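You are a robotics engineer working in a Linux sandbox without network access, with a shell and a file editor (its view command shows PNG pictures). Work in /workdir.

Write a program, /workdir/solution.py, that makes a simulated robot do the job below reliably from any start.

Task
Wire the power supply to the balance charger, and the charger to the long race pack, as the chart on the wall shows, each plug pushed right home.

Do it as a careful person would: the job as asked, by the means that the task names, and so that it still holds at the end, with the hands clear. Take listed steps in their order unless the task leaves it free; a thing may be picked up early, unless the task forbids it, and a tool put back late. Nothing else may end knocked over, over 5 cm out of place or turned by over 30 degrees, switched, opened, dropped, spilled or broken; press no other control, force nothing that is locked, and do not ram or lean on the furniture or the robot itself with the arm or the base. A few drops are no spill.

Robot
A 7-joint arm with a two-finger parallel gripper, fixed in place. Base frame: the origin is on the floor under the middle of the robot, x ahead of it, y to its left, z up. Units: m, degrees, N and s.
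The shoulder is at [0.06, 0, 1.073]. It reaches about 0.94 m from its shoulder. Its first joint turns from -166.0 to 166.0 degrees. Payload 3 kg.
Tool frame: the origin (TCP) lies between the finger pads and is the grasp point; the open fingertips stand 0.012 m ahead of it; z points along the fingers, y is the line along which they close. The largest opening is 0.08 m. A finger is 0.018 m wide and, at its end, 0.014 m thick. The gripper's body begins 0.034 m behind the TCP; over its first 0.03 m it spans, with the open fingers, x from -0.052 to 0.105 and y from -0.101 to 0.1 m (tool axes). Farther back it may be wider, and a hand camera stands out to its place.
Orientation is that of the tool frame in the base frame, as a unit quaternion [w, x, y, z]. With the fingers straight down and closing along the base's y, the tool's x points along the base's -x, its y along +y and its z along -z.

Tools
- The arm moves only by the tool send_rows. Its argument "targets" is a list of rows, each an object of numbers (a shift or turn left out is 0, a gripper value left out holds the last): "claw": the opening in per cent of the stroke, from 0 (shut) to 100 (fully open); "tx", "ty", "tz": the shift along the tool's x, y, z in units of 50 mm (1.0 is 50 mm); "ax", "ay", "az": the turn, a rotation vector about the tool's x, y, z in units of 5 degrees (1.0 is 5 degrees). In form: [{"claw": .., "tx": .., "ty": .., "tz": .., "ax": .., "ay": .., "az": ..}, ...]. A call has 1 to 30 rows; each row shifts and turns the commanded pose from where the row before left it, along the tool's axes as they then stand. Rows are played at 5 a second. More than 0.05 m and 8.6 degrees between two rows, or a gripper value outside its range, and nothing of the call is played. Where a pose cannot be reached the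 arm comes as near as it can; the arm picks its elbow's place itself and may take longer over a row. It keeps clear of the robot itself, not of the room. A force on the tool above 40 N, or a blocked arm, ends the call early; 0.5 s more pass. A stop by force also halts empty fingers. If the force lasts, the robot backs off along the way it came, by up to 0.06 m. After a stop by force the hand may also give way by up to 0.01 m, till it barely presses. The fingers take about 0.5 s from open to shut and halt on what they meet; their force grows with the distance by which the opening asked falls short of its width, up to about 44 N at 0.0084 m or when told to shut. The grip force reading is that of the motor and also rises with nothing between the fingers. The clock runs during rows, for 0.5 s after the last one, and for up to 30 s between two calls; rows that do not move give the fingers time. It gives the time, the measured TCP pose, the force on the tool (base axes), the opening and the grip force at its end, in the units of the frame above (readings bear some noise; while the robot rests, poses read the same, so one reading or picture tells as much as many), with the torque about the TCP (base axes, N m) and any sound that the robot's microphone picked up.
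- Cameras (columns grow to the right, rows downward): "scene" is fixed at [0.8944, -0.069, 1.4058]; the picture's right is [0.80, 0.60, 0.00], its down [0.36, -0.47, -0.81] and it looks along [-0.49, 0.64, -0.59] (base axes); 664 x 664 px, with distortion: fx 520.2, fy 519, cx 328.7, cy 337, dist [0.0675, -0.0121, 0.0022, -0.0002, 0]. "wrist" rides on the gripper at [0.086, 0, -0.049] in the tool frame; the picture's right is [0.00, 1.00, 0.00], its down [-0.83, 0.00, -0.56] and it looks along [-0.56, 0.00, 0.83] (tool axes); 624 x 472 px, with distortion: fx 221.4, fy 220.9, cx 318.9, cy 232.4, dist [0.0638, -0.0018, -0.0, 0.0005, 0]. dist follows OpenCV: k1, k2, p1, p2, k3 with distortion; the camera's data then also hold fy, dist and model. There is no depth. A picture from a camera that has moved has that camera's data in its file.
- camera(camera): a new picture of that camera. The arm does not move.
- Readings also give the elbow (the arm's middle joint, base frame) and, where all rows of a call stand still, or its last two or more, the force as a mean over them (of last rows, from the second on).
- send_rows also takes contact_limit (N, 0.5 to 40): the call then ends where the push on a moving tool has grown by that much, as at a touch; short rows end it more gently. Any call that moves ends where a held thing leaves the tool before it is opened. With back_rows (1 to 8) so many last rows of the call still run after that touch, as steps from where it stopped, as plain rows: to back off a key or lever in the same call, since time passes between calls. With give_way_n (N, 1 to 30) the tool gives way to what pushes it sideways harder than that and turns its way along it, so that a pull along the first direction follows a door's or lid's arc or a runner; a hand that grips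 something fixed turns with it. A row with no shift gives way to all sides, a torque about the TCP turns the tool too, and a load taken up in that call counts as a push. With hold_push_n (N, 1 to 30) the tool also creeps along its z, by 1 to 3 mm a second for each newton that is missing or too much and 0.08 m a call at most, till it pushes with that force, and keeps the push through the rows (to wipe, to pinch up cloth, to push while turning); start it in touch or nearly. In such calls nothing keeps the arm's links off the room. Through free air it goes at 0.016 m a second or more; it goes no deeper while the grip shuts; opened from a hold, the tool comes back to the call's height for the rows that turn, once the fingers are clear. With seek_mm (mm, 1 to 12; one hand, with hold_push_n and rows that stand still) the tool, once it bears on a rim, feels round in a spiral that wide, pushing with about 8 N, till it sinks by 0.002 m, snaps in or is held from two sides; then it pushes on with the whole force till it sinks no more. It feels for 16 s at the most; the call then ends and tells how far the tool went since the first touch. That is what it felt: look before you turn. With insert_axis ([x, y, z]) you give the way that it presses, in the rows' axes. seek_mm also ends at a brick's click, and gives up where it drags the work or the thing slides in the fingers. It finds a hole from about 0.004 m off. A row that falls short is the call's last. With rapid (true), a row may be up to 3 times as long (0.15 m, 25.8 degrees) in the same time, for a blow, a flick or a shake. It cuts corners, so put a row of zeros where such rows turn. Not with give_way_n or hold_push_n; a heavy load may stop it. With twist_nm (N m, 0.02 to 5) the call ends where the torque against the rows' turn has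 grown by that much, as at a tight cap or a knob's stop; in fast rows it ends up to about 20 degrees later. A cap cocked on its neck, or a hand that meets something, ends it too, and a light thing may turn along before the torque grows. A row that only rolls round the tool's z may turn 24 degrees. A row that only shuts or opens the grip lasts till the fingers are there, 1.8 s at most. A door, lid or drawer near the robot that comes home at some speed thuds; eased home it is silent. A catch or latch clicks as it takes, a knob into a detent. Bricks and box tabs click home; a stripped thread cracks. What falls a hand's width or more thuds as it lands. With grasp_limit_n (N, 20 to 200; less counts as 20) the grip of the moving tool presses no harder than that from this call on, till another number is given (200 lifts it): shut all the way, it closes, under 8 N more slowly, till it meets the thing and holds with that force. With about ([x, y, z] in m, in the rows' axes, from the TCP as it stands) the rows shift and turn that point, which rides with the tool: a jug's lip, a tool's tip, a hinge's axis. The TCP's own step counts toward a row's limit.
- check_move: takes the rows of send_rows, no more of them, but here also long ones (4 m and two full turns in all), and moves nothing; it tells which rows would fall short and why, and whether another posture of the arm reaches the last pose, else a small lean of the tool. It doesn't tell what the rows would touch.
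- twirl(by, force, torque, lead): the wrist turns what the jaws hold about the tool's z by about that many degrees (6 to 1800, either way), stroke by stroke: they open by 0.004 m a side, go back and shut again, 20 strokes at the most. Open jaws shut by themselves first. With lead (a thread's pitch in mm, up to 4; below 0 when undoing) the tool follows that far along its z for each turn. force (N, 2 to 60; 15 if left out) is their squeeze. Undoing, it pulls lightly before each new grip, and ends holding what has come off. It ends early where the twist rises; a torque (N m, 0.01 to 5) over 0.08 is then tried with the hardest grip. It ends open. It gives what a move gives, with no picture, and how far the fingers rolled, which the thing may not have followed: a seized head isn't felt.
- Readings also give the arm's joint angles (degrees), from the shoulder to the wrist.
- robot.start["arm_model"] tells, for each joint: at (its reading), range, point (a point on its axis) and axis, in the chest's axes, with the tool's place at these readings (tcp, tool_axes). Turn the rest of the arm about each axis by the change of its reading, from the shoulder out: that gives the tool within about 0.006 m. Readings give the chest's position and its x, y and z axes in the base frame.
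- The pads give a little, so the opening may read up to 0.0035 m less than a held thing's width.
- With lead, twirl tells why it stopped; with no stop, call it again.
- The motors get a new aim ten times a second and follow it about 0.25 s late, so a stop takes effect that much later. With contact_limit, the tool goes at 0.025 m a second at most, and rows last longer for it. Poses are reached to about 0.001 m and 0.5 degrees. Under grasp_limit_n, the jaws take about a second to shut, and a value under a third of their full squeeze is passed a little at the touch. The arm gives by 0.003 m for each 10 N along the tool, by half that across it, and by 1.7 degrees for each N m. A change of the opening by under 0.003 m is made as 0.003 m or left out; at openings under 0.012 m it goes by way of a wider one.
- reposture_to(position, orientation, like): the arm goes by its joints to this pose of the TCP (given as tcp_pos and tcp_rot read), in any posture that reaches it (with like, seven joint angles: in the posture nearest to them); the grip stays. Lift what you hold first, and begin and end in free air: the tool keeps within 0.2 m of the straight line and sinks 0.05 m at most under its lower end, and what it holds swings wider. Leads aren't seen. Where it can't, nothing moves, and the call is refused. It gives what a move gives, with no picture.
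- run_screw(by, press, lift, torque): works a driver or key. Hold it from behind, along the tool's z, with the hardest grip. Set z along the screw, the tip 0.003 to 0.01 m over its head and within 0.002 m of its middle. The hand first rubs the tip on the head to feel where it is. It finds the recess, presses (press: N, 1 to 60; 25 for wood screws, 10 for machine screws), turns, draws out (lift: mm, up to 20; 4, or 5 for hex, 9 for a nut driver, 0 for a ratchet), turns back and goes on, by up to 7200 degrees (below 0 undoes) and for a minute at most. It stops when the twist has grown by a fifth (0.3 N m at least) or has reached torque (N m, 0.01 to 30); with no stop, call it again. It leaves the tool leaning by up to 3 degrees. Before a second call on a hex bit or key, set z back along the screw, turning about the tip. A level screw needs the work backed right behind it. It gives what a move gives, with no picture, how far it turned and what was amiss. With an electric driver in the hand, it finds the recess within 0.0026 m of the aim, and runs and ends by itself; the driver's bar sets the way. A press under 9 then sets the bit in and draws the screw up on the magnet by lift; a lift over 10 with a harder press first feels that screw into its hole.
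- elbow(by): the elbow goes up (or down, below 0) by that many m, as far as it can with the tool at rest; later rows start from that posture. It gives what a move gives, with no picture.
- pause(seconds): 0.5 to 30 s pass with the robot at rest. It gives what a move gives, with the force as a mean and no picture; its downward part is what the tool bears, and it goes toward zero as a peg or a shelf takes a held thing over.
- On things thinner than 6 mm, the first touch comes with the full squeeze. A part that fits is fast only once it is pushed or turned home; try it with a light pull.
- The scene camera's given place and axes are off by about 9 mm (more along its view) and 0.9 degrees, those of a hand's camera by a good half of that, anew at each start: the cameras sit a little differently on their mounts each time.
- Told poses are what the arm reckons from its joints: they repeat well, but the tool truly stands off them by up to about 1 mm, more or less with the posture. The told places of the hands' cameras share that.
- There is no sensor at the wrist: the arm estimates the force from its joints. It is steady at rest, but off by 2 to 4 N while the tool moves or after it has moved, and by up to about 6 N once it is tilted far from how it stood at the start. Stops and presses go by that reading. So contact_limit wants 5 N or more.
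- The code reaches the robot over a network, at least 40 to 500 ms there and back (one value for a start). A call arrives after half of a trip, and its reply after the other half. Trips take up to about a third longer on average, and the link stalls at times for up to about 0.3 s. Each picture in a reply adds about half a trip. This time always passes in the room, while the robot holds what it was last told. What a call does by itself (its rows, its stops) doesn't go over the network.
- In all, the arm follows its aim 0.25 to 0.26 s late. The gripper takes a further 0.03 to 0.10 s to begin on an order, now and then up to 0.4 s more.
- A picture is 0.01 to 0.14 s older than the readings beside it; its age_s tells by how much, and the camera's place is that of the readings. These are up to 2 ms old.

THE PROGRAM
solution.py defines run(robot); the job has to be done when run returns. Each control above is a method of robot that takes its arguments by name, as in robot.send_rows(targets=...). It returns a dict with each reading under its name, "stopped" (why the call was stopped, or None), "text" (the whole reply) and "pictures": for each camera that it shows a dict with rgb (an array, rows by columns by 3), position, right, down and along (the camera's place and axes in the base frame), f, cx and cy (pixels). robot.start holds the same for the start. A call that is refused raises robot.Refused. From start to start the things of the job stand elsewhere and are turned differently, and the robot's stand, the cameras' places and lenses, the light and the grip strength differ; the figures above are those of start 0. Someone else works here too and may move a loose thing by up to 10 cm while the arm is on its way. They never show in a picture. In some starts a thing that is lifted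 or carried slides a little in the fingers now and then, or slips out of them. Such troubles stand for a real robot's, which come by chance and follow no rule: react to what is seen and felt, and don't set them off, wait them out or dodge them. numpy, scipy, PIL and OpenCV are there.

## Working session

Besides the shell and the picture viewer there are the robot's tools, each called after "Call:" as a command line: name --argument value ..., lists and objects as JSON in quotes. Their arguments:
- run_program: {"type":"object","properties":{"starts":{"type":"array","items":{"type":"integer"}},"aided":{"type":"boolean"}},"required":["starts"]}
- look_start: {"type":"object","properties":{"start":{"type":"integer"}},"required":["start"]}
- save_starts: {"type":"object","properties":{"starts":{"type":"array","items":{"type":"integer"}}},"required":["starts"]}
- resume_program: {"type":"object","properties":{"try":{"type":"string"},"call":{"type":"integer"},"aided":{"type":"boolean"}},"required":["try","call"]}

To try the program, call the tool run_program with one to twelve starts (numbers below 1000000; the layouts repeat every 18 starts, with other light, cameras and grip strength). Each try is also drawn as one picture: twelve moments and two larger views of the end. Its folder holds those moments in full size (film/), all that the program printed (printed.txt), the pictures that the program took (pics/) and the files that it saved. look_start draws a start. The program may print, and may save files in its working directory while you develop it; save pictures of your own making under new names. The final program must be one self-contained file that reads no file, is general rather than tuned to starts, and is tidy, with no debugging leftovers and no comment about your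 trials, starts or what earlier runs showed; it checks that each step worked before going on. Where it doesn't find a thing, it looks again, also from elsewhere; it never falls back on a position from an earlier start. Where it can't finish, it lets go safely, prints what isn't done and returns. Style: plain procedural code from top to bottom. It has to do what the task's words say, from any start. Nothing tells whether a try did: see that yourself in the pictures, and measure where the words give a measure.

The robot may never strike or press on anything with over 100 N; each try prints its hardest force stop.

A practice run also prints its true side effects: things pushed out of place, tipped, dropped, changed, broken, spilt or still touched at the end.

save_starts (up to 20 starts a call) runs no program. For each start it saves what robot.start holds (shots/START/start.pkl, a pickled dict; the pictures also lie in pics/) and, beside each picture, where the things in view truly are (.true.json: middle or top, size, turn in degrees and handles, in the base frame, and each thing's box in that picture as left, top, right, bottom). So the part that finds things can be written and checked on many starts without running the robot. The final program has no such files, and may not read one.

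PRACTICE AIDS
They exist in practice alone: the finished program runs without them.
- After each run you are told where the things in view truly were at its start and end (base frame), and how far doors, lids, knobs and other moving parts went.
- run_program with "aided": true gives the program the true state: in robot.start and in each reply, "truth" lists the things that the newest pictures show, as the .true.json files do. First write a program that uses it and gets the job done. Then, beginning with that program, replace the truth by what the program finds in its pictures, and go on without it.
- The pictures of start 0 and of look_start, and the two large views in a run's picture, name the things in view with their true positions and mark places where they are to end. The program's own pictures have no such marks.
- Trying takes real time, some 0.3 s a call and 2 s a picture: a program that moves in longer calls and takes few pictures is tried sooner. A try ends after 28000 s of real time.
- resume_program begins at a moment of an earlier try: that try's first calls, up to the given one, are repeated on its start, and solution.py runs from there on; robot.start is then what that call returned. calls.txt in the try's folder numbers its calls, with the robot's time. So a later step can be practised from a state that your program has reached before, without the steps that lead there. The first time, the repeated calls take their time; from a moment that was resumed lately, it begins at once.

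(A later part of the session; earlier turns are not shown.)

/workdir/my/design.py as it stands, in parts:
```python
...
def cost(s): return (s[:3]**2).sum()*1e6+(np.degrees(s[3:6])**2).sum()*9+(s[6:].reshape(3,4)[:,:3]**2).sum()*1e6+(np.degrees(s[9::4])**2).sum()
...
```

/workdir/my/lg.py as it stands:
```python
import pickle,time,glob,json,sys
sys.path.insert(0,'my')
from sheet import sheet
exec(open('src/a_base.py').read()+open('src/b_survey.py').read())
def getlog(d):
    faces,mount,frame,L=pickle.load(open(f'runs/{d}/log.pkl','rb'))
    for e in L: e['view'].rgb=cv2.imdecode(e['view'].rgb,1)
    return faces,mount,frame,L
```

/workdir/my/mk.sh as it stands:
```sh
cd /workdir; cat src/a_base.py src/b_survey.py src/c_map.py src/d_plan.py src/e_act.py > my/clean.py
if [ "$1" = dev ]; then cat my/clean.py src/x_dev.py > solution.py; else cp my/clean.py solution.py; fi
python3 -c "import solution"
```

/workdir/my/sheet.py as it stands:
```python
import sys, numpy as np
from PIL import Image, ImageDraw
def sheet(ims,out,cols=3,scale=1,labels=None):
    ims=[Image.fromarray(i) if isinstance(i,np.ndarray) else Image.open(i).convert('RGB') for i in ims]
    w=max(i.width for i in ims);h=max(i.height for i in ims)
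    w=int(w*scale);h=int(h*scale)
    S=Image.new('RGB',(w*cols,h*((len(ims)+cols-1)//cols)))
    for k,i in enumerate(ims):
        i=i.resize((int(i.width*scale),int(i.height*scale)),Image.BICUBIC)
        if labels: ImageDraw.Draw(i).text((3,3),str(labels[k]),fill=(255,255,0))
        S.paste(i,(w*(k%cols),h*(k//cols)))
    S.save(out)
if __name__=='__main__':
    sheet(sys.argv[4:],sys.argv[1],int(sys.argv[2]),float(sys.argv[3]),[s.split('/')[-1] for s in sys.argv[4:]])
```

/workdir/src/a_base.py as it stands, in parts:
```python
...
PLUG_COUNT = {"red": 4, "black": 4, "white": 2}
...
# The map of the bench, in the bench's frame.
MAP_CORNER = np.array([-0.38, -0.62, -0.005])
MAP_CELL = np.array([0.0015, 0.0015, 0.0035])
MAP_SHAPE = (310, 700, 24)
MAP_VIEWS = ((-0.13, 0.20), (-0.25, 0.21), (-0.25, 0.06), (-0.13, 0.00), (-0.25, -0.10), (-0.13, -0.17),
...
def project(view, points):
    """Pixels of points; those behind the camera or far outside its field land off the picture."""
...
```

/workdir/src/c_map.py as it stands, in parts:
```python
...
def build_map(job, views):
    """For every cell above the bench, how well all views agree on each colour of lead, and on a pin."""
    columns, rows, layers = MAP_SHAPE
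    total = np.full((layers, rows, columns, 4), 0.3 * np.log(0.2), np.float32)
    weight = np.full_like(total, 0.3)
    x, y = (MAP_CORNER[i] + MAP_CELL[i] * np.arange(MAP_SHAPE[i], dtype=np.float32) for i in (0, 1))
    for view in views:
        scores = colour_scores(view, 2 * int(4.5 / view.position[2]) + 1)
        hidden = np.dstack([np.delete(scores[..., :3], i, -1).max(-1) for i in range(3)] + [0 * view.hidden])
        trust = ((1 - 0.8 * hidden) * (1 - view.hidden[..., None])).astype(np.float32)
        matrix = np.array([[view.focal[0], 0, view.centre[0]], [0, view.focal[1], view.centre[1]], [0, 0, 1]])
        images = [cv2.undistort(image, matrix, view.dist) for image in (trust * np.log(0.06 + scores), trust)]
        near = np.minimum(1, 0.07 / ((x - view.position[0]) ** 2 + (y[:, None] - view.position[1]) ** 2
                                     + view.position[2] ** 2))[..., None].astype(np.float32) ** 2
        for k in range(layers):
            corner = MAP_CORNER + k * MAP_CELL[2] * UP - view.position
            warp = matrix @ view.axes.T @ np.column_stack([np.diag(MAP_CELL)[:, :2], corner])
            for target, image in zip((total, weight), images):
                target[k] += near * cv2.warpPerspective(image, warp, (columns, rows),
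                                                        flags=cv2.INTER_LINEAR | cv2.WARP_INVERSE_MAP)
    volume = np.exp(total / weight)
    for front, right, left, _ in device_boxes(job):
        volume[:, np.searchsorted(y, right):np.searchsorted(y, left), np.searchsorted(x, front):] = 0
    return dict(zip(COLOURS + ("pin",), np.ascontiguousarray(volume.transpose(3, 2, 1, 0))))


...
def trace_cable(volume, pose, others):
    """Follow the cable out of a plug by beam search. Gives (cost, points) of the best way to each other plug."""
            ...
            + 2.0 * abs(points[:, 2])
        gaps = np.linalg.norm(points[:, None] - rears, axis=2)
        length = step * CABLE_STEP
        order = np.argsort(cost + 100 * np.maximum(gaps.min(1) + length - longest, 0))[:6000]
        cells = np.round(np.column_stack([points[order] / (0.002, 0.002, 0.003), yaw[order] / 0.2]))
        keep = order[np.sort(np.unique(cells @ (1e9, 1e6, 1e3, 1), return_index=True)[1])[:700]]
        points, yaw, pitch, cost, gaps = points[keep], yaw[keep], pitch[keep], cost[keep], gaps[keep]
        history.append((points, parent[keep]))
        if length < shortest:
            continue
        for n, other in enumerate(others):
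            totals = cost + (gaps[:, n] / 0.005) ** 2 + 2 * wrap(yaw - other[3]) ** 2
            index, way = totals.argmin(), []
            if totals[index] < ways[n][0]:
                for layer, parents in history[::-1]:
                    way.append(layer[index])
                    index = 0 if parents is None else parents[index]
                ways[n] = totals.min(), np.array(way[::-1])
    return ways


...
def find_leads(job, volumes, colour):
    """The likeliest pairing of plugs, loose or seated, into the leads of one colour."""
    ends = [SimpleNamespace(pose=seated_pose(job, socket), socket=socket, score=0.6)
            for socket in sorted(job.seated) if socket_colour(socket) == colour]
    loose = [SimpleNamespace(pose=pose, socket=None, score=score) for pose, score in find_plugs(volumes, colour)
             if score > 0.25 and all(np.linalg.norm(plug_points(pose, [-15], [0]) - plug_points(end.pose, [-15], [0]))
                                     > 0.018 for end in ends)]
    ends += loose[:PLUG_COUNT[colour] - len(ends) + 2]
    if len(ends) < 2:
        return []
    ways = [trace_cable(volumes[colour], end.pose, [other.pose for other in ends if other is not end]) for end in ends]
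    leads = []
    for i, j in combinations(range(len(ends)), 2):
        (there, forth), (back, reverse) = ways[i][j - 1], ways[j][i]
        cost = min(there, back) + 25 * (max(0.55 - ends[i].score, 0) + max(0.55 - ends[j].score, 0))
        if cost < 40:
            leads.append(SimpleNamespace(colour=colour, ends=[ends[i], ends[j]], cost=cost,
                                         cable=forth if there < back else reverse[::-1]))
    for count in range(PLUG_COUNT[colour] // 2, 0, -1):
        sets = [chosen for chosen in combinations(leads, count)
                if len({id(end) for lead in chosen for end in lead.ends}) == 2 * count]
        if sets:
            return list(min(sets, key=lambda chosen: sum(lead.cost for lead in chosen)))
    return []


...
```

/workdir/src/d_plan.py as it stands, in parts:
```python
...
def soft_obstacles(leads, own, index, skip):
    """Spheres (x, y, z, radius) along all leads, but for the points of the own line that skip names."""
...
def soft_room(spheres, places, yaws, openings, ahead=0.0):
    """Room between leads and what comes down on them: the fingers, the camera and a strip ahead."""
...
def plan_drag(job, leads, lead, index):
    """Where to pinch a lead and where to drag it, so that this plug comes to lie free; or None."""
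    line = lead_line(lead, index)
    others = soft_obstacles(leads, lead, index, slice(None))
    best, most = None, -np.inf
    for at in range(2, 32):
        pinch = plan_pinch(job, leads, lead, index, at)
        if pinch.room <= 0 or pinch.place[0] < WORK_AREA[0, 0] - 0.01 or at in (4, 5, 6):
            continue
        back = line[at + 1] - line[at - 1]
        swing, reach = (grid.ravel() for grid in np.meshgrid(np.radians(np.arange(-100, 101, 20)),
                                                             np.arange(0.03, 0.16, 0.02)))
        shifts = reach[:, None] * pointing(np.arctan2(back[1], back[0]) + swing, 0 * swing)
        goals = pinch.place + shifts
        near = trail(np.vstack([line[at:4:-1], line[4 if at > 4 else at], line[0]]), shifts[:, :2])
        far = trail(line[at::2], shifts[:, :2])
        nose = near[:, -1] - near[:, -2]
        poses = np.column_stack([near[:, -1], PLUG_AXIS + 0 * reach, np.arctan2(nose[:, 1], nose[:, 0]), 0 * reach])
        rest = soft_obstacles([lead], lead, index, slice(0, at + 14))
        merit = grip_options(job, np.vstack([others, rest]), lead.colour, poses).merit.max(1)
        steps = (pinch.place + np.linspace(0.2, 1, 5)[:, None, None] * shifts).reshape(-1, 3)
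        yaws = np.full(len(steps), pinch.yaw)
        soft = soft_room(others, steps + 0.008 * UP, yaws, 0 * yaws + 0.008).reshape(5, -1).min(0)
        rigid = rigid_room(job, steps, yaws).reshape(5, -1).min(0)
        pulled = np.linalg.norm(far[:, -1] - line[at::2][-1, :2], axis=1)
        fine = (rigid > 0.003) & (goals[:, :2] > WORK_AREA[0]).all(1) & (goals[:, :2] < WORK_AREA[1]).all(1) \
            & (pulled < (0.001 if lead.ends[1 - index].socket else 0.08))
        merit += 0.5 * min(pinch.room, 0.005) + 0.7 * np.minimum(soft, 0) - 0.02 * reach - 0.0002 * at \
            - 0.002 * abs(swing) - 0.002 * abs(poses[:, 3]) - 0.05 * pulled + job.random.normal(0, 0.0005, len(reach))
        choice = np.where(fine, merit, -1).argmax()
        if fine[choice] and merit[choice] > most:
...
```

View /workdir/my/z.png

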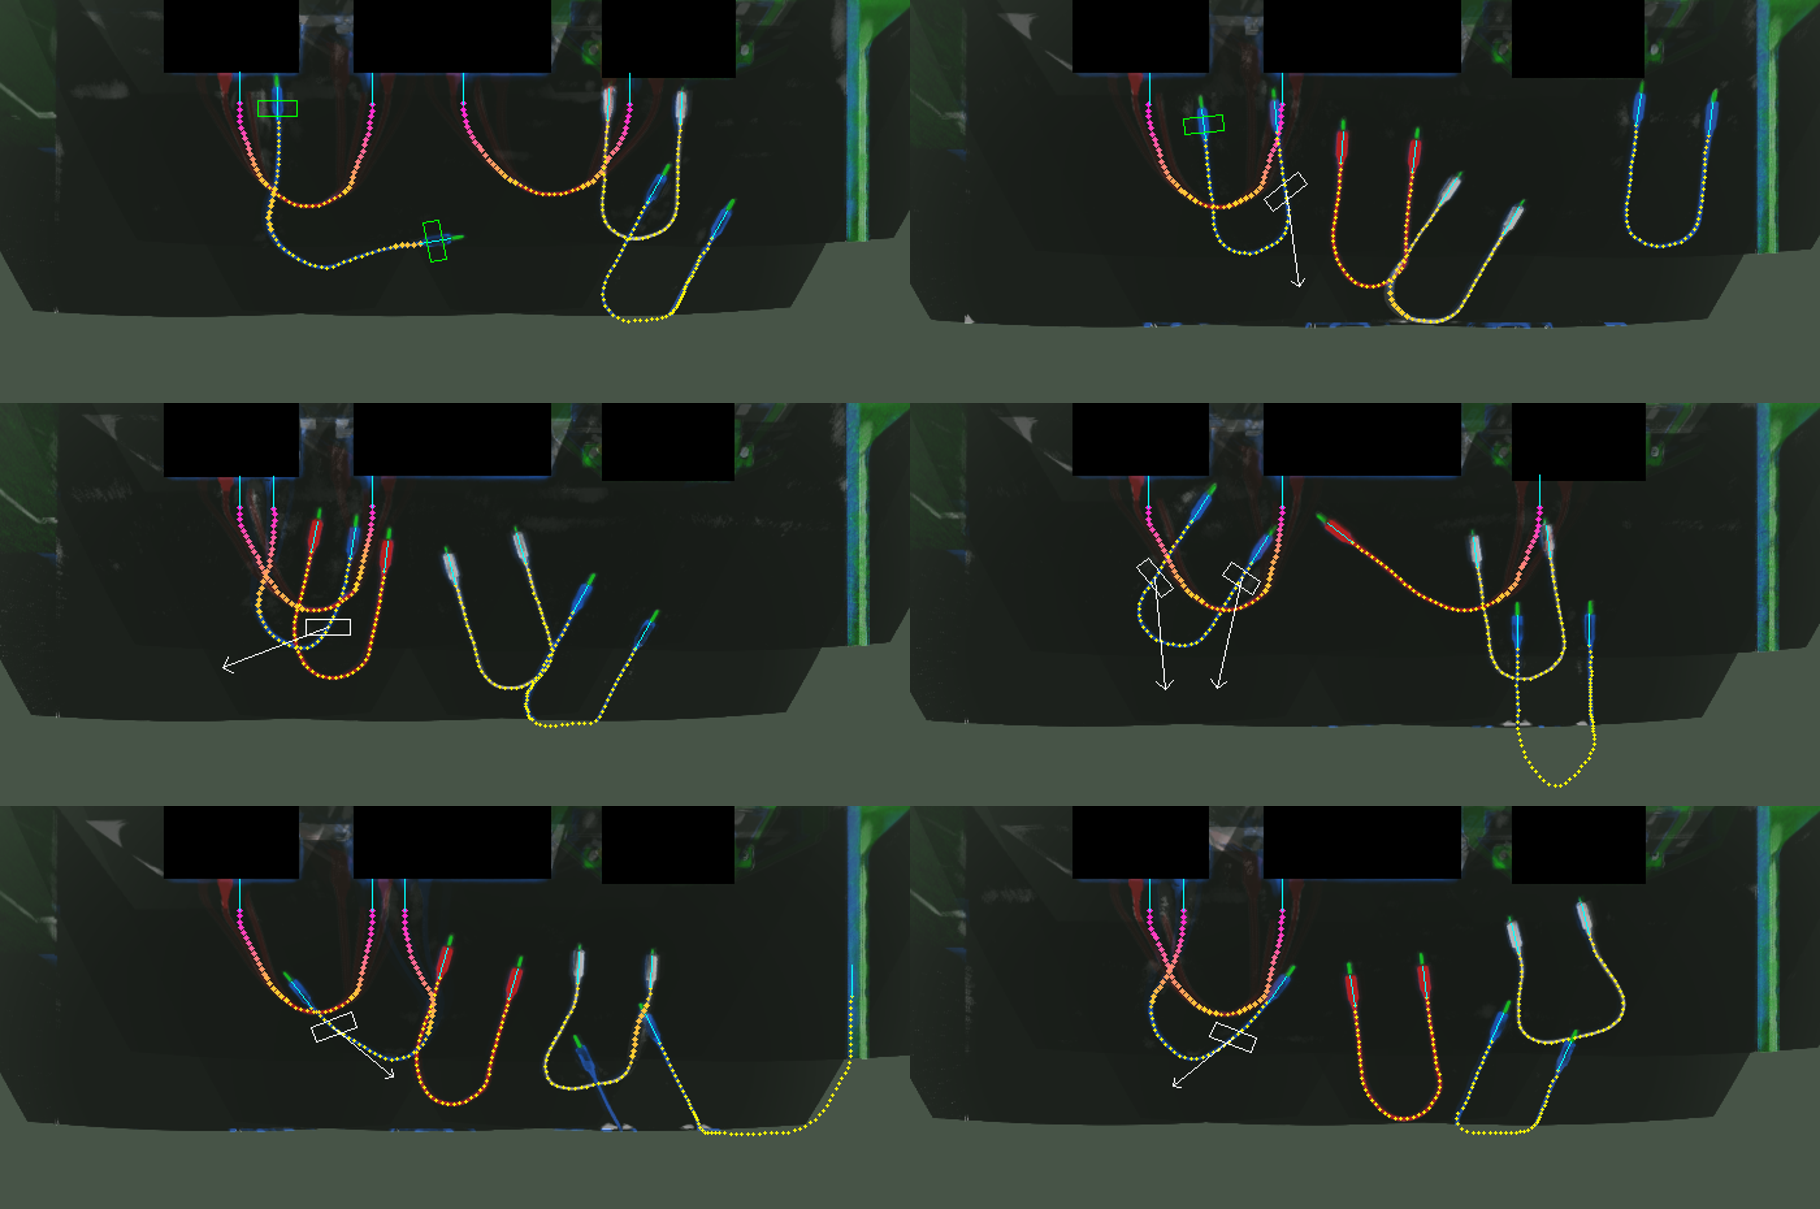

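```bash
cd /workdir; python3 - <<'E'
s=open('src/c_map.py').read()
s=s.replace('''    volume = np.exp(total / weight)
''','''    volume = np.exp(total / weight)
''')
s=s.replace('''    ways = [trace_cable(volumes[colour], end.pose, [other.pose for other in ends if other is not end]) for end in ends]
''','''    ways = [trace_cable(volumes[colour], end.pose, [other.pose for other in ends if other is not end])
            if n < PLUG_COUNT[colour] or end.score > 0.4 else [(np.inf, None)] * len(ends) for n, end in enumerate(ends)]
''')
s=s.replace('''        if length < shortest:
            continue
''','''        if length < shortest:
            continue
        if cost.min() > min(way[0] for way in ways) + 6:
            break
''')
s=s.replace("[:6000]","[:4000]").replace("[:700]]","[:500]]")
open('src/c_map.py','w').write(s)
s=open('src/a_base.py').read()
s=s.replace("MAP_CORNER = np.array([-0.38, -0.62, -0.005])","MAP_CORNER = np.array([-0.39, -0.555, -0.005])").replace("(310, 700, 24)","(310, 630, 24)")
open('src/a_base.py','w').write(s)
s=open('src/d_plan.py').read()
s=s.replace('''    best, most = None, -np.inf
    for at''','''    anchored = soft_obstacles([other for other in leads if other is lead or any(end.socket for end in other.ends)],
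                              lead, index, slice(None))
    barriers = np.vstack([others, anchored * (1, 1, 0, 1) + (0, 0, 0.03, 0)])
    best, most = None, -np.inf
    for at''')
s=s.replace("soft = soft_room(others, steps","soft = soft_room(barriers, steps")
open('src/d_plan.py','w').write(s)
E
sh my/mk.sh dev
```

```text
(no output)
```

Call:
run_program --starts '[0,4,7,11,13,15]' --aided true

```text
start 0: the program ran to its end; ended at 933 s after 417 calls; force stops 0; side effects: none; picture: runs/007_start0/film.png
truly, at the start (base frame, m): red charging lead middle [0.129, 0.648, 0.753]; red lead plug middle [0.158, 0.759, 0.755], turned -37.0 degrees; red lead plug middle [0.226, 0.708, 0.755], turned -37.0 degrees; black charging lead middle [0.187, 0.458, 0.751]; black lead plug middle [0.261, 0.544, 0.755], turned -62.0 degrees; black lead plug middle [0.3, 0.47, 0.755], turned -62.0 degrees; red charging lead middle [0.358, 0.414, 0.753]; red lead plug middle [0.347, 0.528, 0.755], turned -16.0 degrees; red lead plug middle [0.428, 0.505, 0.755], turned -16.0 degrees; white charging lead middle [0.505, 0.354, 0.753]; white lead plug middle [0.554, 0.453, 0.755], turned -48.0 degrees; white lead plug middle [0.61, 0.391, 0.755], turned -48.0 degrees; black charging lead middle [0.438, 0.273, 0.753]; black lead plug middle [0.528, 0.343, 0.756], turned -74.0 degrees; black lead plug middle [0.552, 0.262, 0.755], turned -74.0 degrees
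truly, at the end (base frame, m): red charging lead middle [0.252, 0.646, 0.772]; red lead plug middle [0.268, 0.77, 0.792], turned -45.0 degrees; red lead plug middle [0.376, 0.661, 0.792], turned -45.0 degrees; black charging lead middle [0.279, 0.618, 0.773]; black lead plug middle [0.296, 0.741, 0.792], turned -45.0 degrees; black lead plug middle [0.403, 0.635, 0.792], turned -45.0 degrees; red charging lead middle [0.452, 0.454, 0.772]; red lead plug middle [0.451, 0.587, 0.792], turned -45.0 degrees; red lead plug middle [0.586, 0.451, 0.792], turned -45.0 degrees; white charging lead middle [0.491, 0.409, 0.774]; white lead plug middle [0.502, 0.531, 0.792], turned -45.0 degrees; white lead plug middle [0.615, 0.417, 0.792], turned -45.0 degrees; black charging lead middle [0.506, 0.416, 0.779]; black lead plug middle [0.478, 0.56, 0.792], turned -44.0 degrees; black lead plug middle [0.649, 0.388, 0.792], turned -45.0 degrees
All five leads are plugged in as the chart shows.

start 4: the program ran to its end; ended at 1679 s after 730 calls; force stops 0; side effects: none; picture: runs/007_start4/film.png
truly, at the start (base frame, m): red charging lead middle [0.416, 0.511, 0.753]; red lead plug middle [0.516, 0.566, 0.755], turned -83.0 degrees; red lead plug middle [0.526, 0.482, 0.755], turned -83.0 degrees; black charging lead middle [0.438, 0.408, 0.753]; black lead plug middle [0.55, 0.388, 0.755], turned -122.0 degrees; black lead plug middle [0.506, 0.316, 0.755], turned -122.0 degrees; red charging lead middle [0.388, 0.17, 0.753]; red lead plug middle [0.484, 0.232, 0.755], turned -79.0 degrees; red lead plug middle [0.5, 0.149, 0.755], turned -79.0 degrees; white charging lead middle [0.379, 0.066, 0.753]; white lead plug middle [0.474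, 0.112, 0.755], turned -90.0 degrees; white lead plug middle [0.489, 0.028, 0.755], turned -87.0 degrees; black charging lead middle [0.37, 0.044, 0.753]; black lead plug middle [0.483, 0.062, 0.755], turned -102.0 degrees; black lead plug middle [0.463, -0.02, 0.755], turned -103.0 degrees
truly, at the end (base frame, m): red charging lead middle [0.416, 0.511, 0.753]; red lead plug middle [0.516, 0.566, 0.755], turned -83.0 degrees; red lead plug middle [0.526, 0.482, 0.755], turned -83.0 degrees; black charging lead middle [0.474, 0.366, 0.763]; black lead plug middle [0.583, 0.415, 0.792], turned -90.0 degrees; black lead plug middle [0.568, 0.286, 0.755], turned -108.0 degrees; red charging lead middle [0.388, 0.17, 0.753]; red lead plug middle [0.484, 0.232, 0.755], turned -79.0 degrees; red lead plug middle [0.5, 0.149, 0.755], turned -79.0 degrees; white charging lead middle [0.379, 0.066, 0.753]; white lead plug middle [0.474, 0.112, 0.755], turned -90.0 degrees; white lead plug middle [0.489, 0.028, 0.755], turned -87.0 degrees; black charging lead middle [0.37, 0.044, 0.753]; black lead plug middle [0.483, 0.062, 0.755], turned -102.0 degrees; black lead plug middle [0.463, -0.02, 0.755], turned -103.0 degrees
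Not finished: too many attempts failed.

start 7: the program ran to its end; ended at 1261 s after 561 calls; force stops 0; side effects: none; picture: runs/007_start7/film.png
truly, at the start (base frame, m): red charging lead middle [0.126, 0.64, 0.753]; red lead plug middle [0.151, 0.752, 0.755], turned -34.0 degrees; red lead plug middle [0.22, 0.704, 0.755], turned -34.0 degrees; black charging lead middle [0.219, 0.514, 0.753]; black lead plug middle [0.274, 0.614, 0.755], turned -50.0 degrees; black lead plug middle [0.327, 0.549, 0.755], turned -50.0 degrees; red charging lead middle [0.357, 0.381, 0.753]; red lead plug middle [0.388, 0.491, 0.755], turned -37.0 degrees; red lead plug middle [0.455, 0.44, 0.755], turned -37.0 degrees; white charging lead middle [0.549, 0.295, 0.753]; white lead plug middle [0.561, 0.399, 0.755], turned -30.0 degrees; white lead plug middle [0.634, 0.357, 0.755], turned -30.0 degrees; black charging lead middle [0.398, 0.26, 0.752]; black lead plug middle [0.481, 0.338, 0.755], turned -69.0 degrees; black lead plug middle [0.512, 0.259, 0.755], turned -69.0 degrees
truly, at the end (base frame, m): red charging lead middle [0.287, 0.611, 0.773]; red lead plug middle [0.303, 0.734, 0.792], turned -45.0 degrees; red lead plug middle [0.411, 0.626, 0.792], turned -45.0 degrees; black charging lead middle [0.314, 0.584, 0.771]; black lead plug middle [0.331, 0.706, 0.792], turned -45.0 degrees; black lead plug middle [0.438, 0.599, 0.792], turned -45.0 degrees; red charging lead middle [0.619, 0.232, 0.754]; red lead plug middle [0.503, 0.27, 0.755], turned 56.0 degrees; red lead plug middle [0.565, 0.26, 0.755], turned 143.0 degrees; white charging lead middle [0.529, 0.377, 0.771]; white lead plug middle [0.537, 0.495, 0.792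], turned -45.0 degrees; white lead plug middle [0.651, 0.382, 0.792], turned -45.0 degrees; black charging lead middle [0.727, 0.276, 0.763]; black lead plug middle [0.665, 0.262, 0.755], turned 62.0 degrees; black lead plug middle [0.685, 0.352, 0.792], turned -45.0 degrees
Not finished: a plug lies where the hand cannot get at it.

start 11: the program ran to its end; ended at 1770 s after 730 calls; force stops 0; side effects: none; picture: runs/007_start11/film.png
truly, at the start (base frame, m): red charging lead middle [0.123, 0.632, 0.753]; red lead plug middle [0.14, 0.745, 0.755], turned -30.0 degrees; red lead plug middle [0.213, 0.702, 0.755], turned -30.0 degrees; black charging lead middle [0.213, 0.552, 0.753]; black lead plug middle [0.246, 0.661, 0.755], turned -39.0 degrees; black lead plug middle [0.312, 0.608, 0.755], turned -39.0 degrees; red charging lead middle [0.286, 0.427, 0.753]; red lead plug middle [0.341, 0.528, 0.755], turned -49.0 degrees; red lead plug middle [0.394, 0.462, 0.755], turned -52.0 degrees; white charging lead middle [0.307, 0.339, 0.754]; white lead plug middle [0.393, 0.4, 0.755], turned -78.0 degrees; white lead plug middle [0.421, 0.325, 0.755], turned -76.0 degrees; black charging lead middle [0.557, 0.217, 0.753]; black lead plug middle [0.614, 0.315, 0.755], turned -52.0 degrees; black lead plug middle [0.666, 0.249, 0.755], turned -52.0 degrees; teal club t-shirt middle [0.746, 0.049, 0.798], its own corners (two of the hem, then the upper outer ends) [[0.819, -0.012, 0.757], [0.726, 0.043, 0.756], [0.895, 0.084, 0.766], [0.753, -0.042, 0.755]], the middle of its top edge [0.691, 0.15, 0.758], 12% lying open
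truly, at the end (base frame, m): red charging lead middle [0.123, 0.632, 0.753]; red lead plug middle [0.14, 0.745, 0.755], turned -30.0 degrees; red lead plug middle [0.213, 0.702, 0.755], turned -30.0 degrees; black charging lead middle [0.206, 0.596, 0.763]; black lead plug middle [0.261, 0.706, 0.792], turned -45.0 degrees; black lead plug middle [0.315, 0.612, 0.755], turned -52.0 degrees; red charging lead middle [0.286, 0.427, 0.753]; red lead plug middle [0.341, 0.528, 0.755], turned -49.0 degrees; red lead plug middle [0.394, 0.462, 0.755], turned -52.0 degrees; white charging lead middle [0.307, 0.339, 0.754]; black charging lead middle [0.557, 0.217, 0.753]; black lead plug middle [0.666, 0.249, 0.755], turned -52.0 degrees
Not finished: too many attempts failed.

start 13: the program ran to its end; ended at 737 s after 359 calls; force stops 1, the hardest at 40 N; side effects: none; picture: runs/007_start13/film.png
truly, at the start (base frame, m): red charging lead middle [-0.032, 0.522, 0.751]; red lead plug middle [0.026, 0.62, 0.755], turned -52.0 degrees; red lead plug middle [0.077, 0.554, 0.755], turned -52.0 degrees; black charging lead middle [0.135, 0.51, 0.753]; black lead plug middle [0.181, 0.609, 0.755], turned -46.0 degrees; black lead plug middle [0.239, 0.562, 0.755], turned -45.0 degrees; red charging lead middle [0.156, 0.504, 0.753]; red lead plug middle [0.223, 0.6, 0.755], turned -57.0 degrees; red lead plug middle [0.264, 0.526, 0.755], turned -52.0 degrees; white charging lead middle [0.29, 0.352, 0.753]; white lead plug middle [0.302, 0.462, 0.755], turned -29.0 degrees; white lead plug middle [0.376, 0.422, 0.755], turned -29.0 degrees; black charging lead middle [0.299, 0.259, 0.753]; black lead plug middle [0.39, 0.328,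 0.755], turned -73.0 degrees; black lead plug middle [0.411, 0.247, 0.755], turned -75.0 degrees; teal club t-shirt middle [0.711, 0.014, 0.798], its own corners (two of the hem, then the upper outer ends) [[0.783, -0.047, 0.757], [0.69, 0.008, 0.756], [0.859, 0.048, 0.766], [0.718, -0.078, 0.755]], the middle of its top edge [0.656, 0.115, 0.758], 12% lying open
truly, at the end (base frame, m): red charging lead middle [0.236, 0.566, 0.788]; red lead plug middle [0.197, 0.699, 0.792], turned -45.0 degrees; red lead plug middle [0.305, 0.59, 0.792], turned -43.0 degrees; black charging lead middle [0.233, 0.538, 0.776]; black lead plug middle [0.225, 0.671, 0.792], turned -45.0 degrees; black lead plug middle [0.332, 0.564, 0.792], turned -45.0 degrees; red charging lead middle [0.378, 0.438, 0.786]; white charging lead middle [0.288, 0.373, 0.761]; white lead plug middle [0.405, 0.426, 0.759], turned -77.0 degrees; white lead plug middle [0.341, 0.402, 0.755], turned -47.0 degrees; black charging lead middle [0.437, 0.35, 0.769]
Not finished: a red lead joins the wrong sockets.

start 15: the program ran to its end; ended at 1747 s after 730 calls; force stops 0; side effects: none; picture: runs/007_start15/film.png
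truly, at the start (base frame, m): red charging lead middle [-0.09, 0.624, 0.752]; red lead plug middle [-0.008, 0.703, 0.755], turned -68.0 degrees; red lead plug middle [0.024, 0.625, 0.755], turned -68.0 degrees; black charging lead middle [0.096, 0.611, 0.753]; black lead plug middle [0.191, 0.673, 0.755], turned -79.0 degrees; black lead plug middle [0.208, 0.59, 0.755], turned -79.0 degrees; red charging lead middle [0.243, 0.439, 0.753]; red lead plug middle [0.276, 0.548, 0.755], turned -39.0 degrees; red lead plug middle [0.342, 0.496, 0.755], turned -39.0 degrees; white charging lead middle [0.348, 0.309, 0.753]; white lead plug middle [0.375, 0.417, 0.755], turned -36.0 degrees; white lead plug middle [0.442, 0.367, 0.755], turned -36.0 degrees; black charging lead middle [0.303, 0.216, 0.752]; black lead plug middle [0.347, 0.32, 0.756], turned -45.0 degrees; black lead plug middle [0.408, 0.262, 0.755], turned -45.0 degrees; teal club t-shirt middle [0.676, 0.049, 0.798], its own corners (two of the hem, then the upper outer ends) [[0.748, -0.012, 0.757], [0.655, 0.043, 0.756], [0.824, 0.084, 0.766], [0.682, -0.042, 0.755]], the middle of its top edge [0.62, 0.15, 0.758], 12% lying open
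truly, at the end (base frame, m): red charging lead middle [0.152, 0.592, 0.765]; red lead plug middle [0.153, 0.722, 0.756], turned -24.0 degrees; red lead plug middle [0.27, 0.626, 0.792], turned -45.0 degrees; black charging lead middle [0.104, 0.611, 0.752]; black lead plug middle [0.191, 0.673, 0.755], turned -79.0 degrees; black lead plug middle [0.223, 0.594, 0.755], turned -79.0 degrees; red charging lead middle [0.243, 0.439, 0.753]; red lead plug middle [0.276, 0.548, 0.755], turned -39.0 degrees; white charging lead middle [0.348, 0.309, 0.753]; black charging lead middle [0.303, 0.216, 0.752]; black lead plug middle [0.347, 0.32, 0.756], turned -45.0 degrees; black lead plug middle [0.408, 0.262, 0.755], turned -45.0 degrees
Not finished: too many attempts failed.
```

```bash
cd /workdir; cut -c1-130 runs/007_start0/dev.txt | grep -v "take True\|PLUG True"; for s in 4 11 15; do echo == $s; head -22 runs/007_start$s/dev.txt | cut -c1-130| grep -v "take True\|PLUG True"; done
```

```text
survey [0.3797 0.6645 0.7494] 45.03 1,1,12 ['0,0,42,0', '0,153,42,-0', '0,-297,42,-0']
MAP 1 t71 real56 r5/47 r5/47 b11/47 b7/47 w9/47 minscore 0.59 seated 0 
  grip red -72,140,6,8,0 skew0 d18 room34.4
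  push True w10.8 went [22.   0.8 -0.9] x-18 tip [-3.8  0.3  1.6] tilt90 
MAP 2 t141 real70 r6/47 r5/47 b11/47 b8/48 w9/47 minscore 0.55 seated 1 
  grip red -88,228,6,58,0 skew-25 d18 room13.3
  push False w10.4 went [ 6.7  0.6 -4.7] x-32 tip [ 0.4 -0.9  0.3] tilt96 t193 p-32,154,46 w9.6 stopped in row 3: it sank and bear
    stop t202 p-96,212,18 w9.6 stopped in row 9: the force on the tool changed by as much as was aske 
  PLUG False ('supply', '+')
MAP 3 t227 real35 r6/47 r5/47 b11/47 b7/47 w9/47 minscore 0.56 seated 1 
  grip red -81,230,6,57,0 skew-25 d18 room7.8
  push True w10.8 went [18.5  0.5  0.9] x-20 tip [ 0.5 -0.4 -1.1] tilt92 
MAP 4 t291 real44 r8/47 r5/47 b11/47 b7/47 w9/47 minscore 0.56 seated 2 
  grip black -164,-4,6,343,0 skew0 d18 room26.4
  push True w10.8 went [21.8  0.3  0. ] x-17 tip [-3.8 -0.   0.9] tilt92 
MAP 5 t357 real43 r9/47 r5/47 b7/47 b7/47 w9/47 minscore 0.55 seated 3 
  grip black -195,-92,6,272,0 skew0 d24 room6.9
  push True w10.8 went [23.3  0.8 -1. ] x-22 tip [-5.2  0.   1.2] tilt91 
MAP 6 t427 real43 r9/47 r5/47 b10/47 b7/47 w9/47 minscore 0.55 seated 4 
  grip red -75,-145,6,28,0 skew0 d18 room23.1
  push True w10.8 went [21.4  0.5 -0.5] x-17 tip [-4.   0.6  1.2] tilt91 
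MAP 7 t492 real32 r9/47 r6/47 b10/47 b7/47 w11/47 minscore 0.52 seated 5 
  grip red -120,-68,6,63,0 skew0 d18 room19.0
  push True w10.8 went [21.8 -0.  -0.5] x-18 tip [-3.2  0.5  1.2] tilt91 
MAP 8 t554 real40 r9/47 r8/47 b10/47 b7/47 w11/47 minscore 0.52 seated 6 
  grip black -119,-335,6,330,0 skew0 d24 room0.6
  push True w9.6 went [22.3  1.1  1.3] x-23 tip [-3.3  1.1 -1.3] tilt95 
MAP 9 t623 real32 r9/47 r8/47 b10/47 b8/47 w12/47 minscore 0.49 seated 7 
  grip black -168,-401,6,281,0 skew0 d18 room24.7
  push True w10.8 went [24.5  0.3 -0.9] x-14 tip [-6.1 -0.   1.6] tilt90 
MAP 10 t687 real32 r9/47 r8/47 b10/47 b11/47 w13/47 minscore 0.45 seated 8 
  grip white -16,-275,6,351,0 none
  grip white -23,-358,6,-4,0 none
    stop t716 p-127,-348,14 w11.6 stopped in row 9: the force on the tool changed by as much as was aske 
  DRAG True white -23,-358,6,-4,0 at -128,-347,13,-8 to -217,-334,13 room8.8 merit5.7
MAP 11 t746 real39 r9/47 r8/47 b10/47 b11/47 w13/47 minscore 0.45 seated 8 
  grip white -58,-278,6,353,0 none
  grip white -114,-353,6,353,0 skew0 d18 room11.1
  push True w10.8 went [14.8  0.4 -0.6] x-18 tip [ 0.2 -0.4  1.2] tilt91 
MAP 12 t811 real48 r9/47 r8/47 b10/47 b12/47 w11/47 minscore 0.60 seated 9 
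  grip white -51,-273,6,0,0 none
  DRAG True white -51,-273,6,0,0 at -137,-279,13,15 to -224,-301,13 room5.3 merit6.3
MAP 13 t868 real36 r9/47 r8/47 b10/47 b11/47 w10/47 minscore 0.60 seated 9 
  grip white -139,-270,6,30,0 skew0 d18 room10.3
  push True w10.8 went [14.6  0.8 -0.3] x-17 tip [ 0.3 -0.3  0.6] tilt90 
MAP 14 t932 real31 r9/47 r8/47 b10/47 b12/47 w11/47 minscore 0.60 seated 10 
END seated 10
== 4
survey [0.5912 0.3031 0.7494] 0.0 2,-1,3 ['0,0,42,0', '-0,153,42,0', '0,-297,42,0']
MAP 1 t83 real60 r5/47 r5/47 b5/47 b6/47 w8/48 minscore 0.67 seated 0 
  grip black -35,83,6,328,0 skew30 d18 room14.7
  push True w11.0 went [21.9 -0.9 -1. ] x-17 tip [-5.7 -0.4  0.1] tilt94 
MAP 2 t157 real73 r4/47 r6/47 b8/47 b5/47 w9/49 minscore 0.60 seated 1 
  grip black -78,12,6,333,0 skew15 d18 room8.5
  push False w9.9 went [14.9 -1.2 -5.3] x-25 tip [-6.8  0.6  3.3] tilt96 t208 p-25,-39,46 w9.9 stopped in row 3: it sank and bears
    stop t209 p-28,-39,45 w9.9 stopped in row 3: the force on the tool changed by as much as was aske 
    stop t211 p-28,-39,46 w9.9 stopped in row 1: the force on the tool changed by as much as was aske 
  PLUG False ('charger', 'IN -')
MAP 3 t239 real38 r4/47 r5/47 b8/47 b5/47 w9/47 minscore 0.60 seated 1 
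  grip black -15,-18,6,342,0 skew20 d24 room1.8
    stop t264 p-38,-10,30 w25.7 stopped in row 4: the force on the tool changed by as much as was aske 
  take False dz99.9 t269 p-37,-10,114 w25.7  
  PLUG False ('charger', 'IN -')
MAP 4 t291 real41 r5/47 r5/47 b8/47 b6/47 w9/47 minscore 0.60 seated 1 
  grip black -15,-17,6,343,0 skew15 d24 room1.8
    stop t318 p-37,-10,30 w22.9 stopped in row 5: the force on the tool changed by as much as was aske 
  take False dz100.1 t323 p-37,-11,115 w22.9  
== 11
survey [0.3442 0.6314 0.7493] 44.93 -1,-4,-3 ['0,0,42,0', '-0,153,42,0', '0,-297,42,0']
MAP 1 t88 real62 r5/47 r5/47 b5/47 b7/48 w10/47 minscore 0.67 seated 0 
  grip black -42,92,6,6,0 skew0 d18 room17.0
  push True w10.8 went [23.2 -1.1  0.2] x-16 tip [-7.1  0.6 -0.1] tilt92 
MAP 2 t162 real69 r6/47 r6/47 b8/47 b7/48 w10/47 minscore 0.60 seated 1 
  grip black -31,7,6,-1,0 skew10 d24 room7.8
  push False w11.1 went [8.1 6.5 0.2] x-37 tip [-5.5  0.5  2.5] tilt93 t220 p-37,-32,51 w9.9  
  PLUG False ('charger', 'IN -')
MAP 3 t260 real37 r6/47 r6/47 b8/47 b7/47 w11/47 minscore 0.60 seated 1 
  grip black -27,7,6,354,0 skew10 d18 room2.5
    stop t286 p-45,10,28 w20.9 stopped in row 5: the force on the tool changed by as much as was aske 
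  take False dz100.3 t291 p-45,10,115 w20.9  
  PLUG False ('charger', 'IN -')
MAP 4 t315 real43 r6/47 r6/47 b8/47 b7/47 w10/47 minscore 0.60 seated 1 
  grip black -27,8,6,353,0 skew10 d18 room2.1
    stop t342 p-44,10,29 w20.9 stopped in row 6: the force on the tool changed by as much as was aske 
  take False dz100.3 t347 p-44,10,115 w20.9  
  PLUG False ('charger', 'IN -')
MAP 5 t372 real45 r6/47 r6/47 b8/47 b7/48 w10/47 minscore 0.60 seated 1 
== 15
survey [0.2758 0.631  0.7496] 44.93 5,-2,-0 ['0,0,42,0', '-0,153,42,0', '0,-297,42,-0']
MAP 1 t91 real47 r7/47 r4/47 b6/47 b14/50 w8/47 minscore 0.57 seated 0 
  grip red -176,171,6,338,0 skew10 d24 room3.4
  push True w10.6 went [21.8  0.4  0. ] x-23 tip [-5.7 -0.4  0.4] tilt90 
MAP 2 t172 real58 r6/47 r4/48 b12/46 b6/47 w8/47 minscore 0.60 seated 1 
  grip red -144,246,6,68,0 skew0 d18 room34.3
  push False w10.3 went [13.6  1.  -4. ] x-25 tip [-5.2  1.   0.9] tilt94 t223 p-25,154,47 w9.9 stopped in row 3: it sank and bear
    stop t225 p-29,154,46 w9.9 stopped in row 3: the force on the tool changed by as much as was aske 
    stop t227 p-29,154,51 w9.9 stopped in row 1: the force on the tool changed by as much as was aske 
  PLUG False ('supply', '+')
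MAP 3 t257 real38 r6/47 r4/47 b12/46 b6/47 w9/47 minscore 0.58 seated 1 
  grip red -14,153,6,22,0 skew-20 d24 room2.4
    stop t281 p-36,146,34 w25.8 stopped in row 3: the force on the tool changed by as much as was aske 
  take False dz100.7 t286 p-36,145,115 w25.8  
  PLUG False ('supply', '+')
MAP 4 t310 real48 r6/47 r4/47 b12/46 b6/47 w8/47 minscore 0.59 seated 1 
  grip red -14,153,6,21,0 skew-20 d24 room3.5
    stop t338 p-36,144,34 w25.8 stopped in row 3: the force on the tool changed by as much as was aske 
  take False dz100.2 t342 p-36,144,115 w25.8  
```

```bash
cd /workdir; for s in 0 4 11 15; do grep "take True" runs/007_start$s/dev.txt | cut -c13-50 | head -12 | tr '\n' '|'; echo; done; grep -h "push" runs/007_start{7,13}/dev.txt | cut -c8-80
python3 - <<'E'
exec(open('my/lg.py').read())
ims=[];lab=[]
for s,tags in ((0,(1,2,3,8,11)),(4,(1,2)),(11,(1,2)),(15,(1,2)),(7,(1,))):
    L=getlog(f'007_start{s}')[3]
    for t in tags:
        e=[e for e in L if e['tag']==f'{t}pre'][0]; v=e['view']; c=project(v,e['tool'][0]).astype(int)
        ims.append(v.rgb[c[1]-95:c[1]+45,c[0]-70:c[0]+70][::-1,::-1].copy()); lab.append(f'{s} {t}')
sheet(ims,'my/z.png',6,2.2,lab)
from PIL import Image
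A=[np.array(Image.open(f'shots/{s}/pics/000_scene.png').convert('RGB'))[b[1]:b[1]+140,b[0]:b[0]+140] for s,b in ((0,(30,85)),(8,(0,130)),(13,(480,100)),(3,(0,140)),(5,(350,130)),(11,(410,110)))]
sheet(ims+A,'my/z.png',6,2.2,lab+['']*6)
E
```

```text
dz0.7 t101 p-91,138,15 w10.8  |dz0.2 t177 p-97,212,15 w10.8  |dz-0.4 t255 p-90,215,14 w10.8  |dz-0.1 t317 p-182,2,14 w10.8  |dz-0.3 t386 p-196,-68,14 w10.8  |dz-0.3 t452 p-90,-153,14 w10.8  |dz1.2 t516 p-127,-84,16 w10.8  |dz0.7 t580 p-139,-324,15 w10.8  |dz1.8 t649 p-171,-384,16 w10.8  |dz1.0 t717 p-127,-348,14 w2.4  |dz0.2 t773 p-131,-351,15 w10.8  |dz1.1 t838 p-137,-278,14 w2.4  |
dz0.5 t114 p-50,92,15 w11.0  |dz-0.1 t189 p-94,20,14 w9.9  |
dz0.1 t119 p-59,90,15 w10.8  |dz-0.4 t193 p-55,8,14 w11.1  |
dz-0.1 t120 p-198,180,14 w10.6  |dz-0.2 t203 p-151,229,14 w11.0  |
True w10.9 went [25.5 -0.8 -1.2] x-14 tip [-6.9 -0.2  1.1] tilt91 
False w10.9 went [ 5.3  6.2 -0.6] x-33 tip [-4.  -0.6 -0.2] tilt97 t199 p
True w11.2 went [24.9 -0.8 -1.4] x-14 tip [-4.6 -0.   0.7] tilt92 
True w10.9 went [23.4 -0.7 -0.5] x-15 tip [-6.   0.2  0.1] tilt91 
True w10.9 went [25.1 -1.  -1.1] x-14 tip [-7.7 -0.2  1.1] tilt91 
False w10.9 went [ 27.1   2.2 -12.2] x-12 tip [-6.9  0.4 -2.5] tilt103 t4
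True w10.9 went [19.6 -1.  -2.1] x-13 tip [-2.7 -0.2  1.1] tilt91 
True w10.9 went [17.3 -0.5 -0.8] x-15 tip [-2.9  0.1  1.5] tilt90 
True w10.9 went [23.3 -0.8  0.1] x-16 tip [-5.5 -0.1  0.1] tilt91 
True w11.0 went [31.   0.1 -0.6] x-9 tip [-5.1  0.6  0.7] tilt92 
True w10.6 went [21.4  0.8 -1.4] x-17 tip [-3.4  0.4  2.3] tilt88 
True w10.8 went [29.2  0.7 -0.5] x-9 tip [-3.5  0.9  0.3] tilt93 
True w11.0 went [30.8  0.8 -0.5] x-9 tip [-5.1  0.4  1.5] tilt90 
True w9.6 went [24.5  0.9  0.6] x-14 tip [-3.5  2.  -2.2] tilt97 
True w9.6 went [27.6  0.9  1.6] x-12 tip [-7.2  0.9 -2.7] tilt93 
True w11.0 went [24.6  1.  -0.3] x-9 tip [-1.8  0.5  0.7] tilt92 
True w10.8 went [33.2  0.8 -0.9] x-9 tip [-2.6  0.4  1.5] tilt90 
True w11.0 went [27.6  1.5 -0.7] x-11 tip [-5.2  0.4  1.5] tilt90 
```

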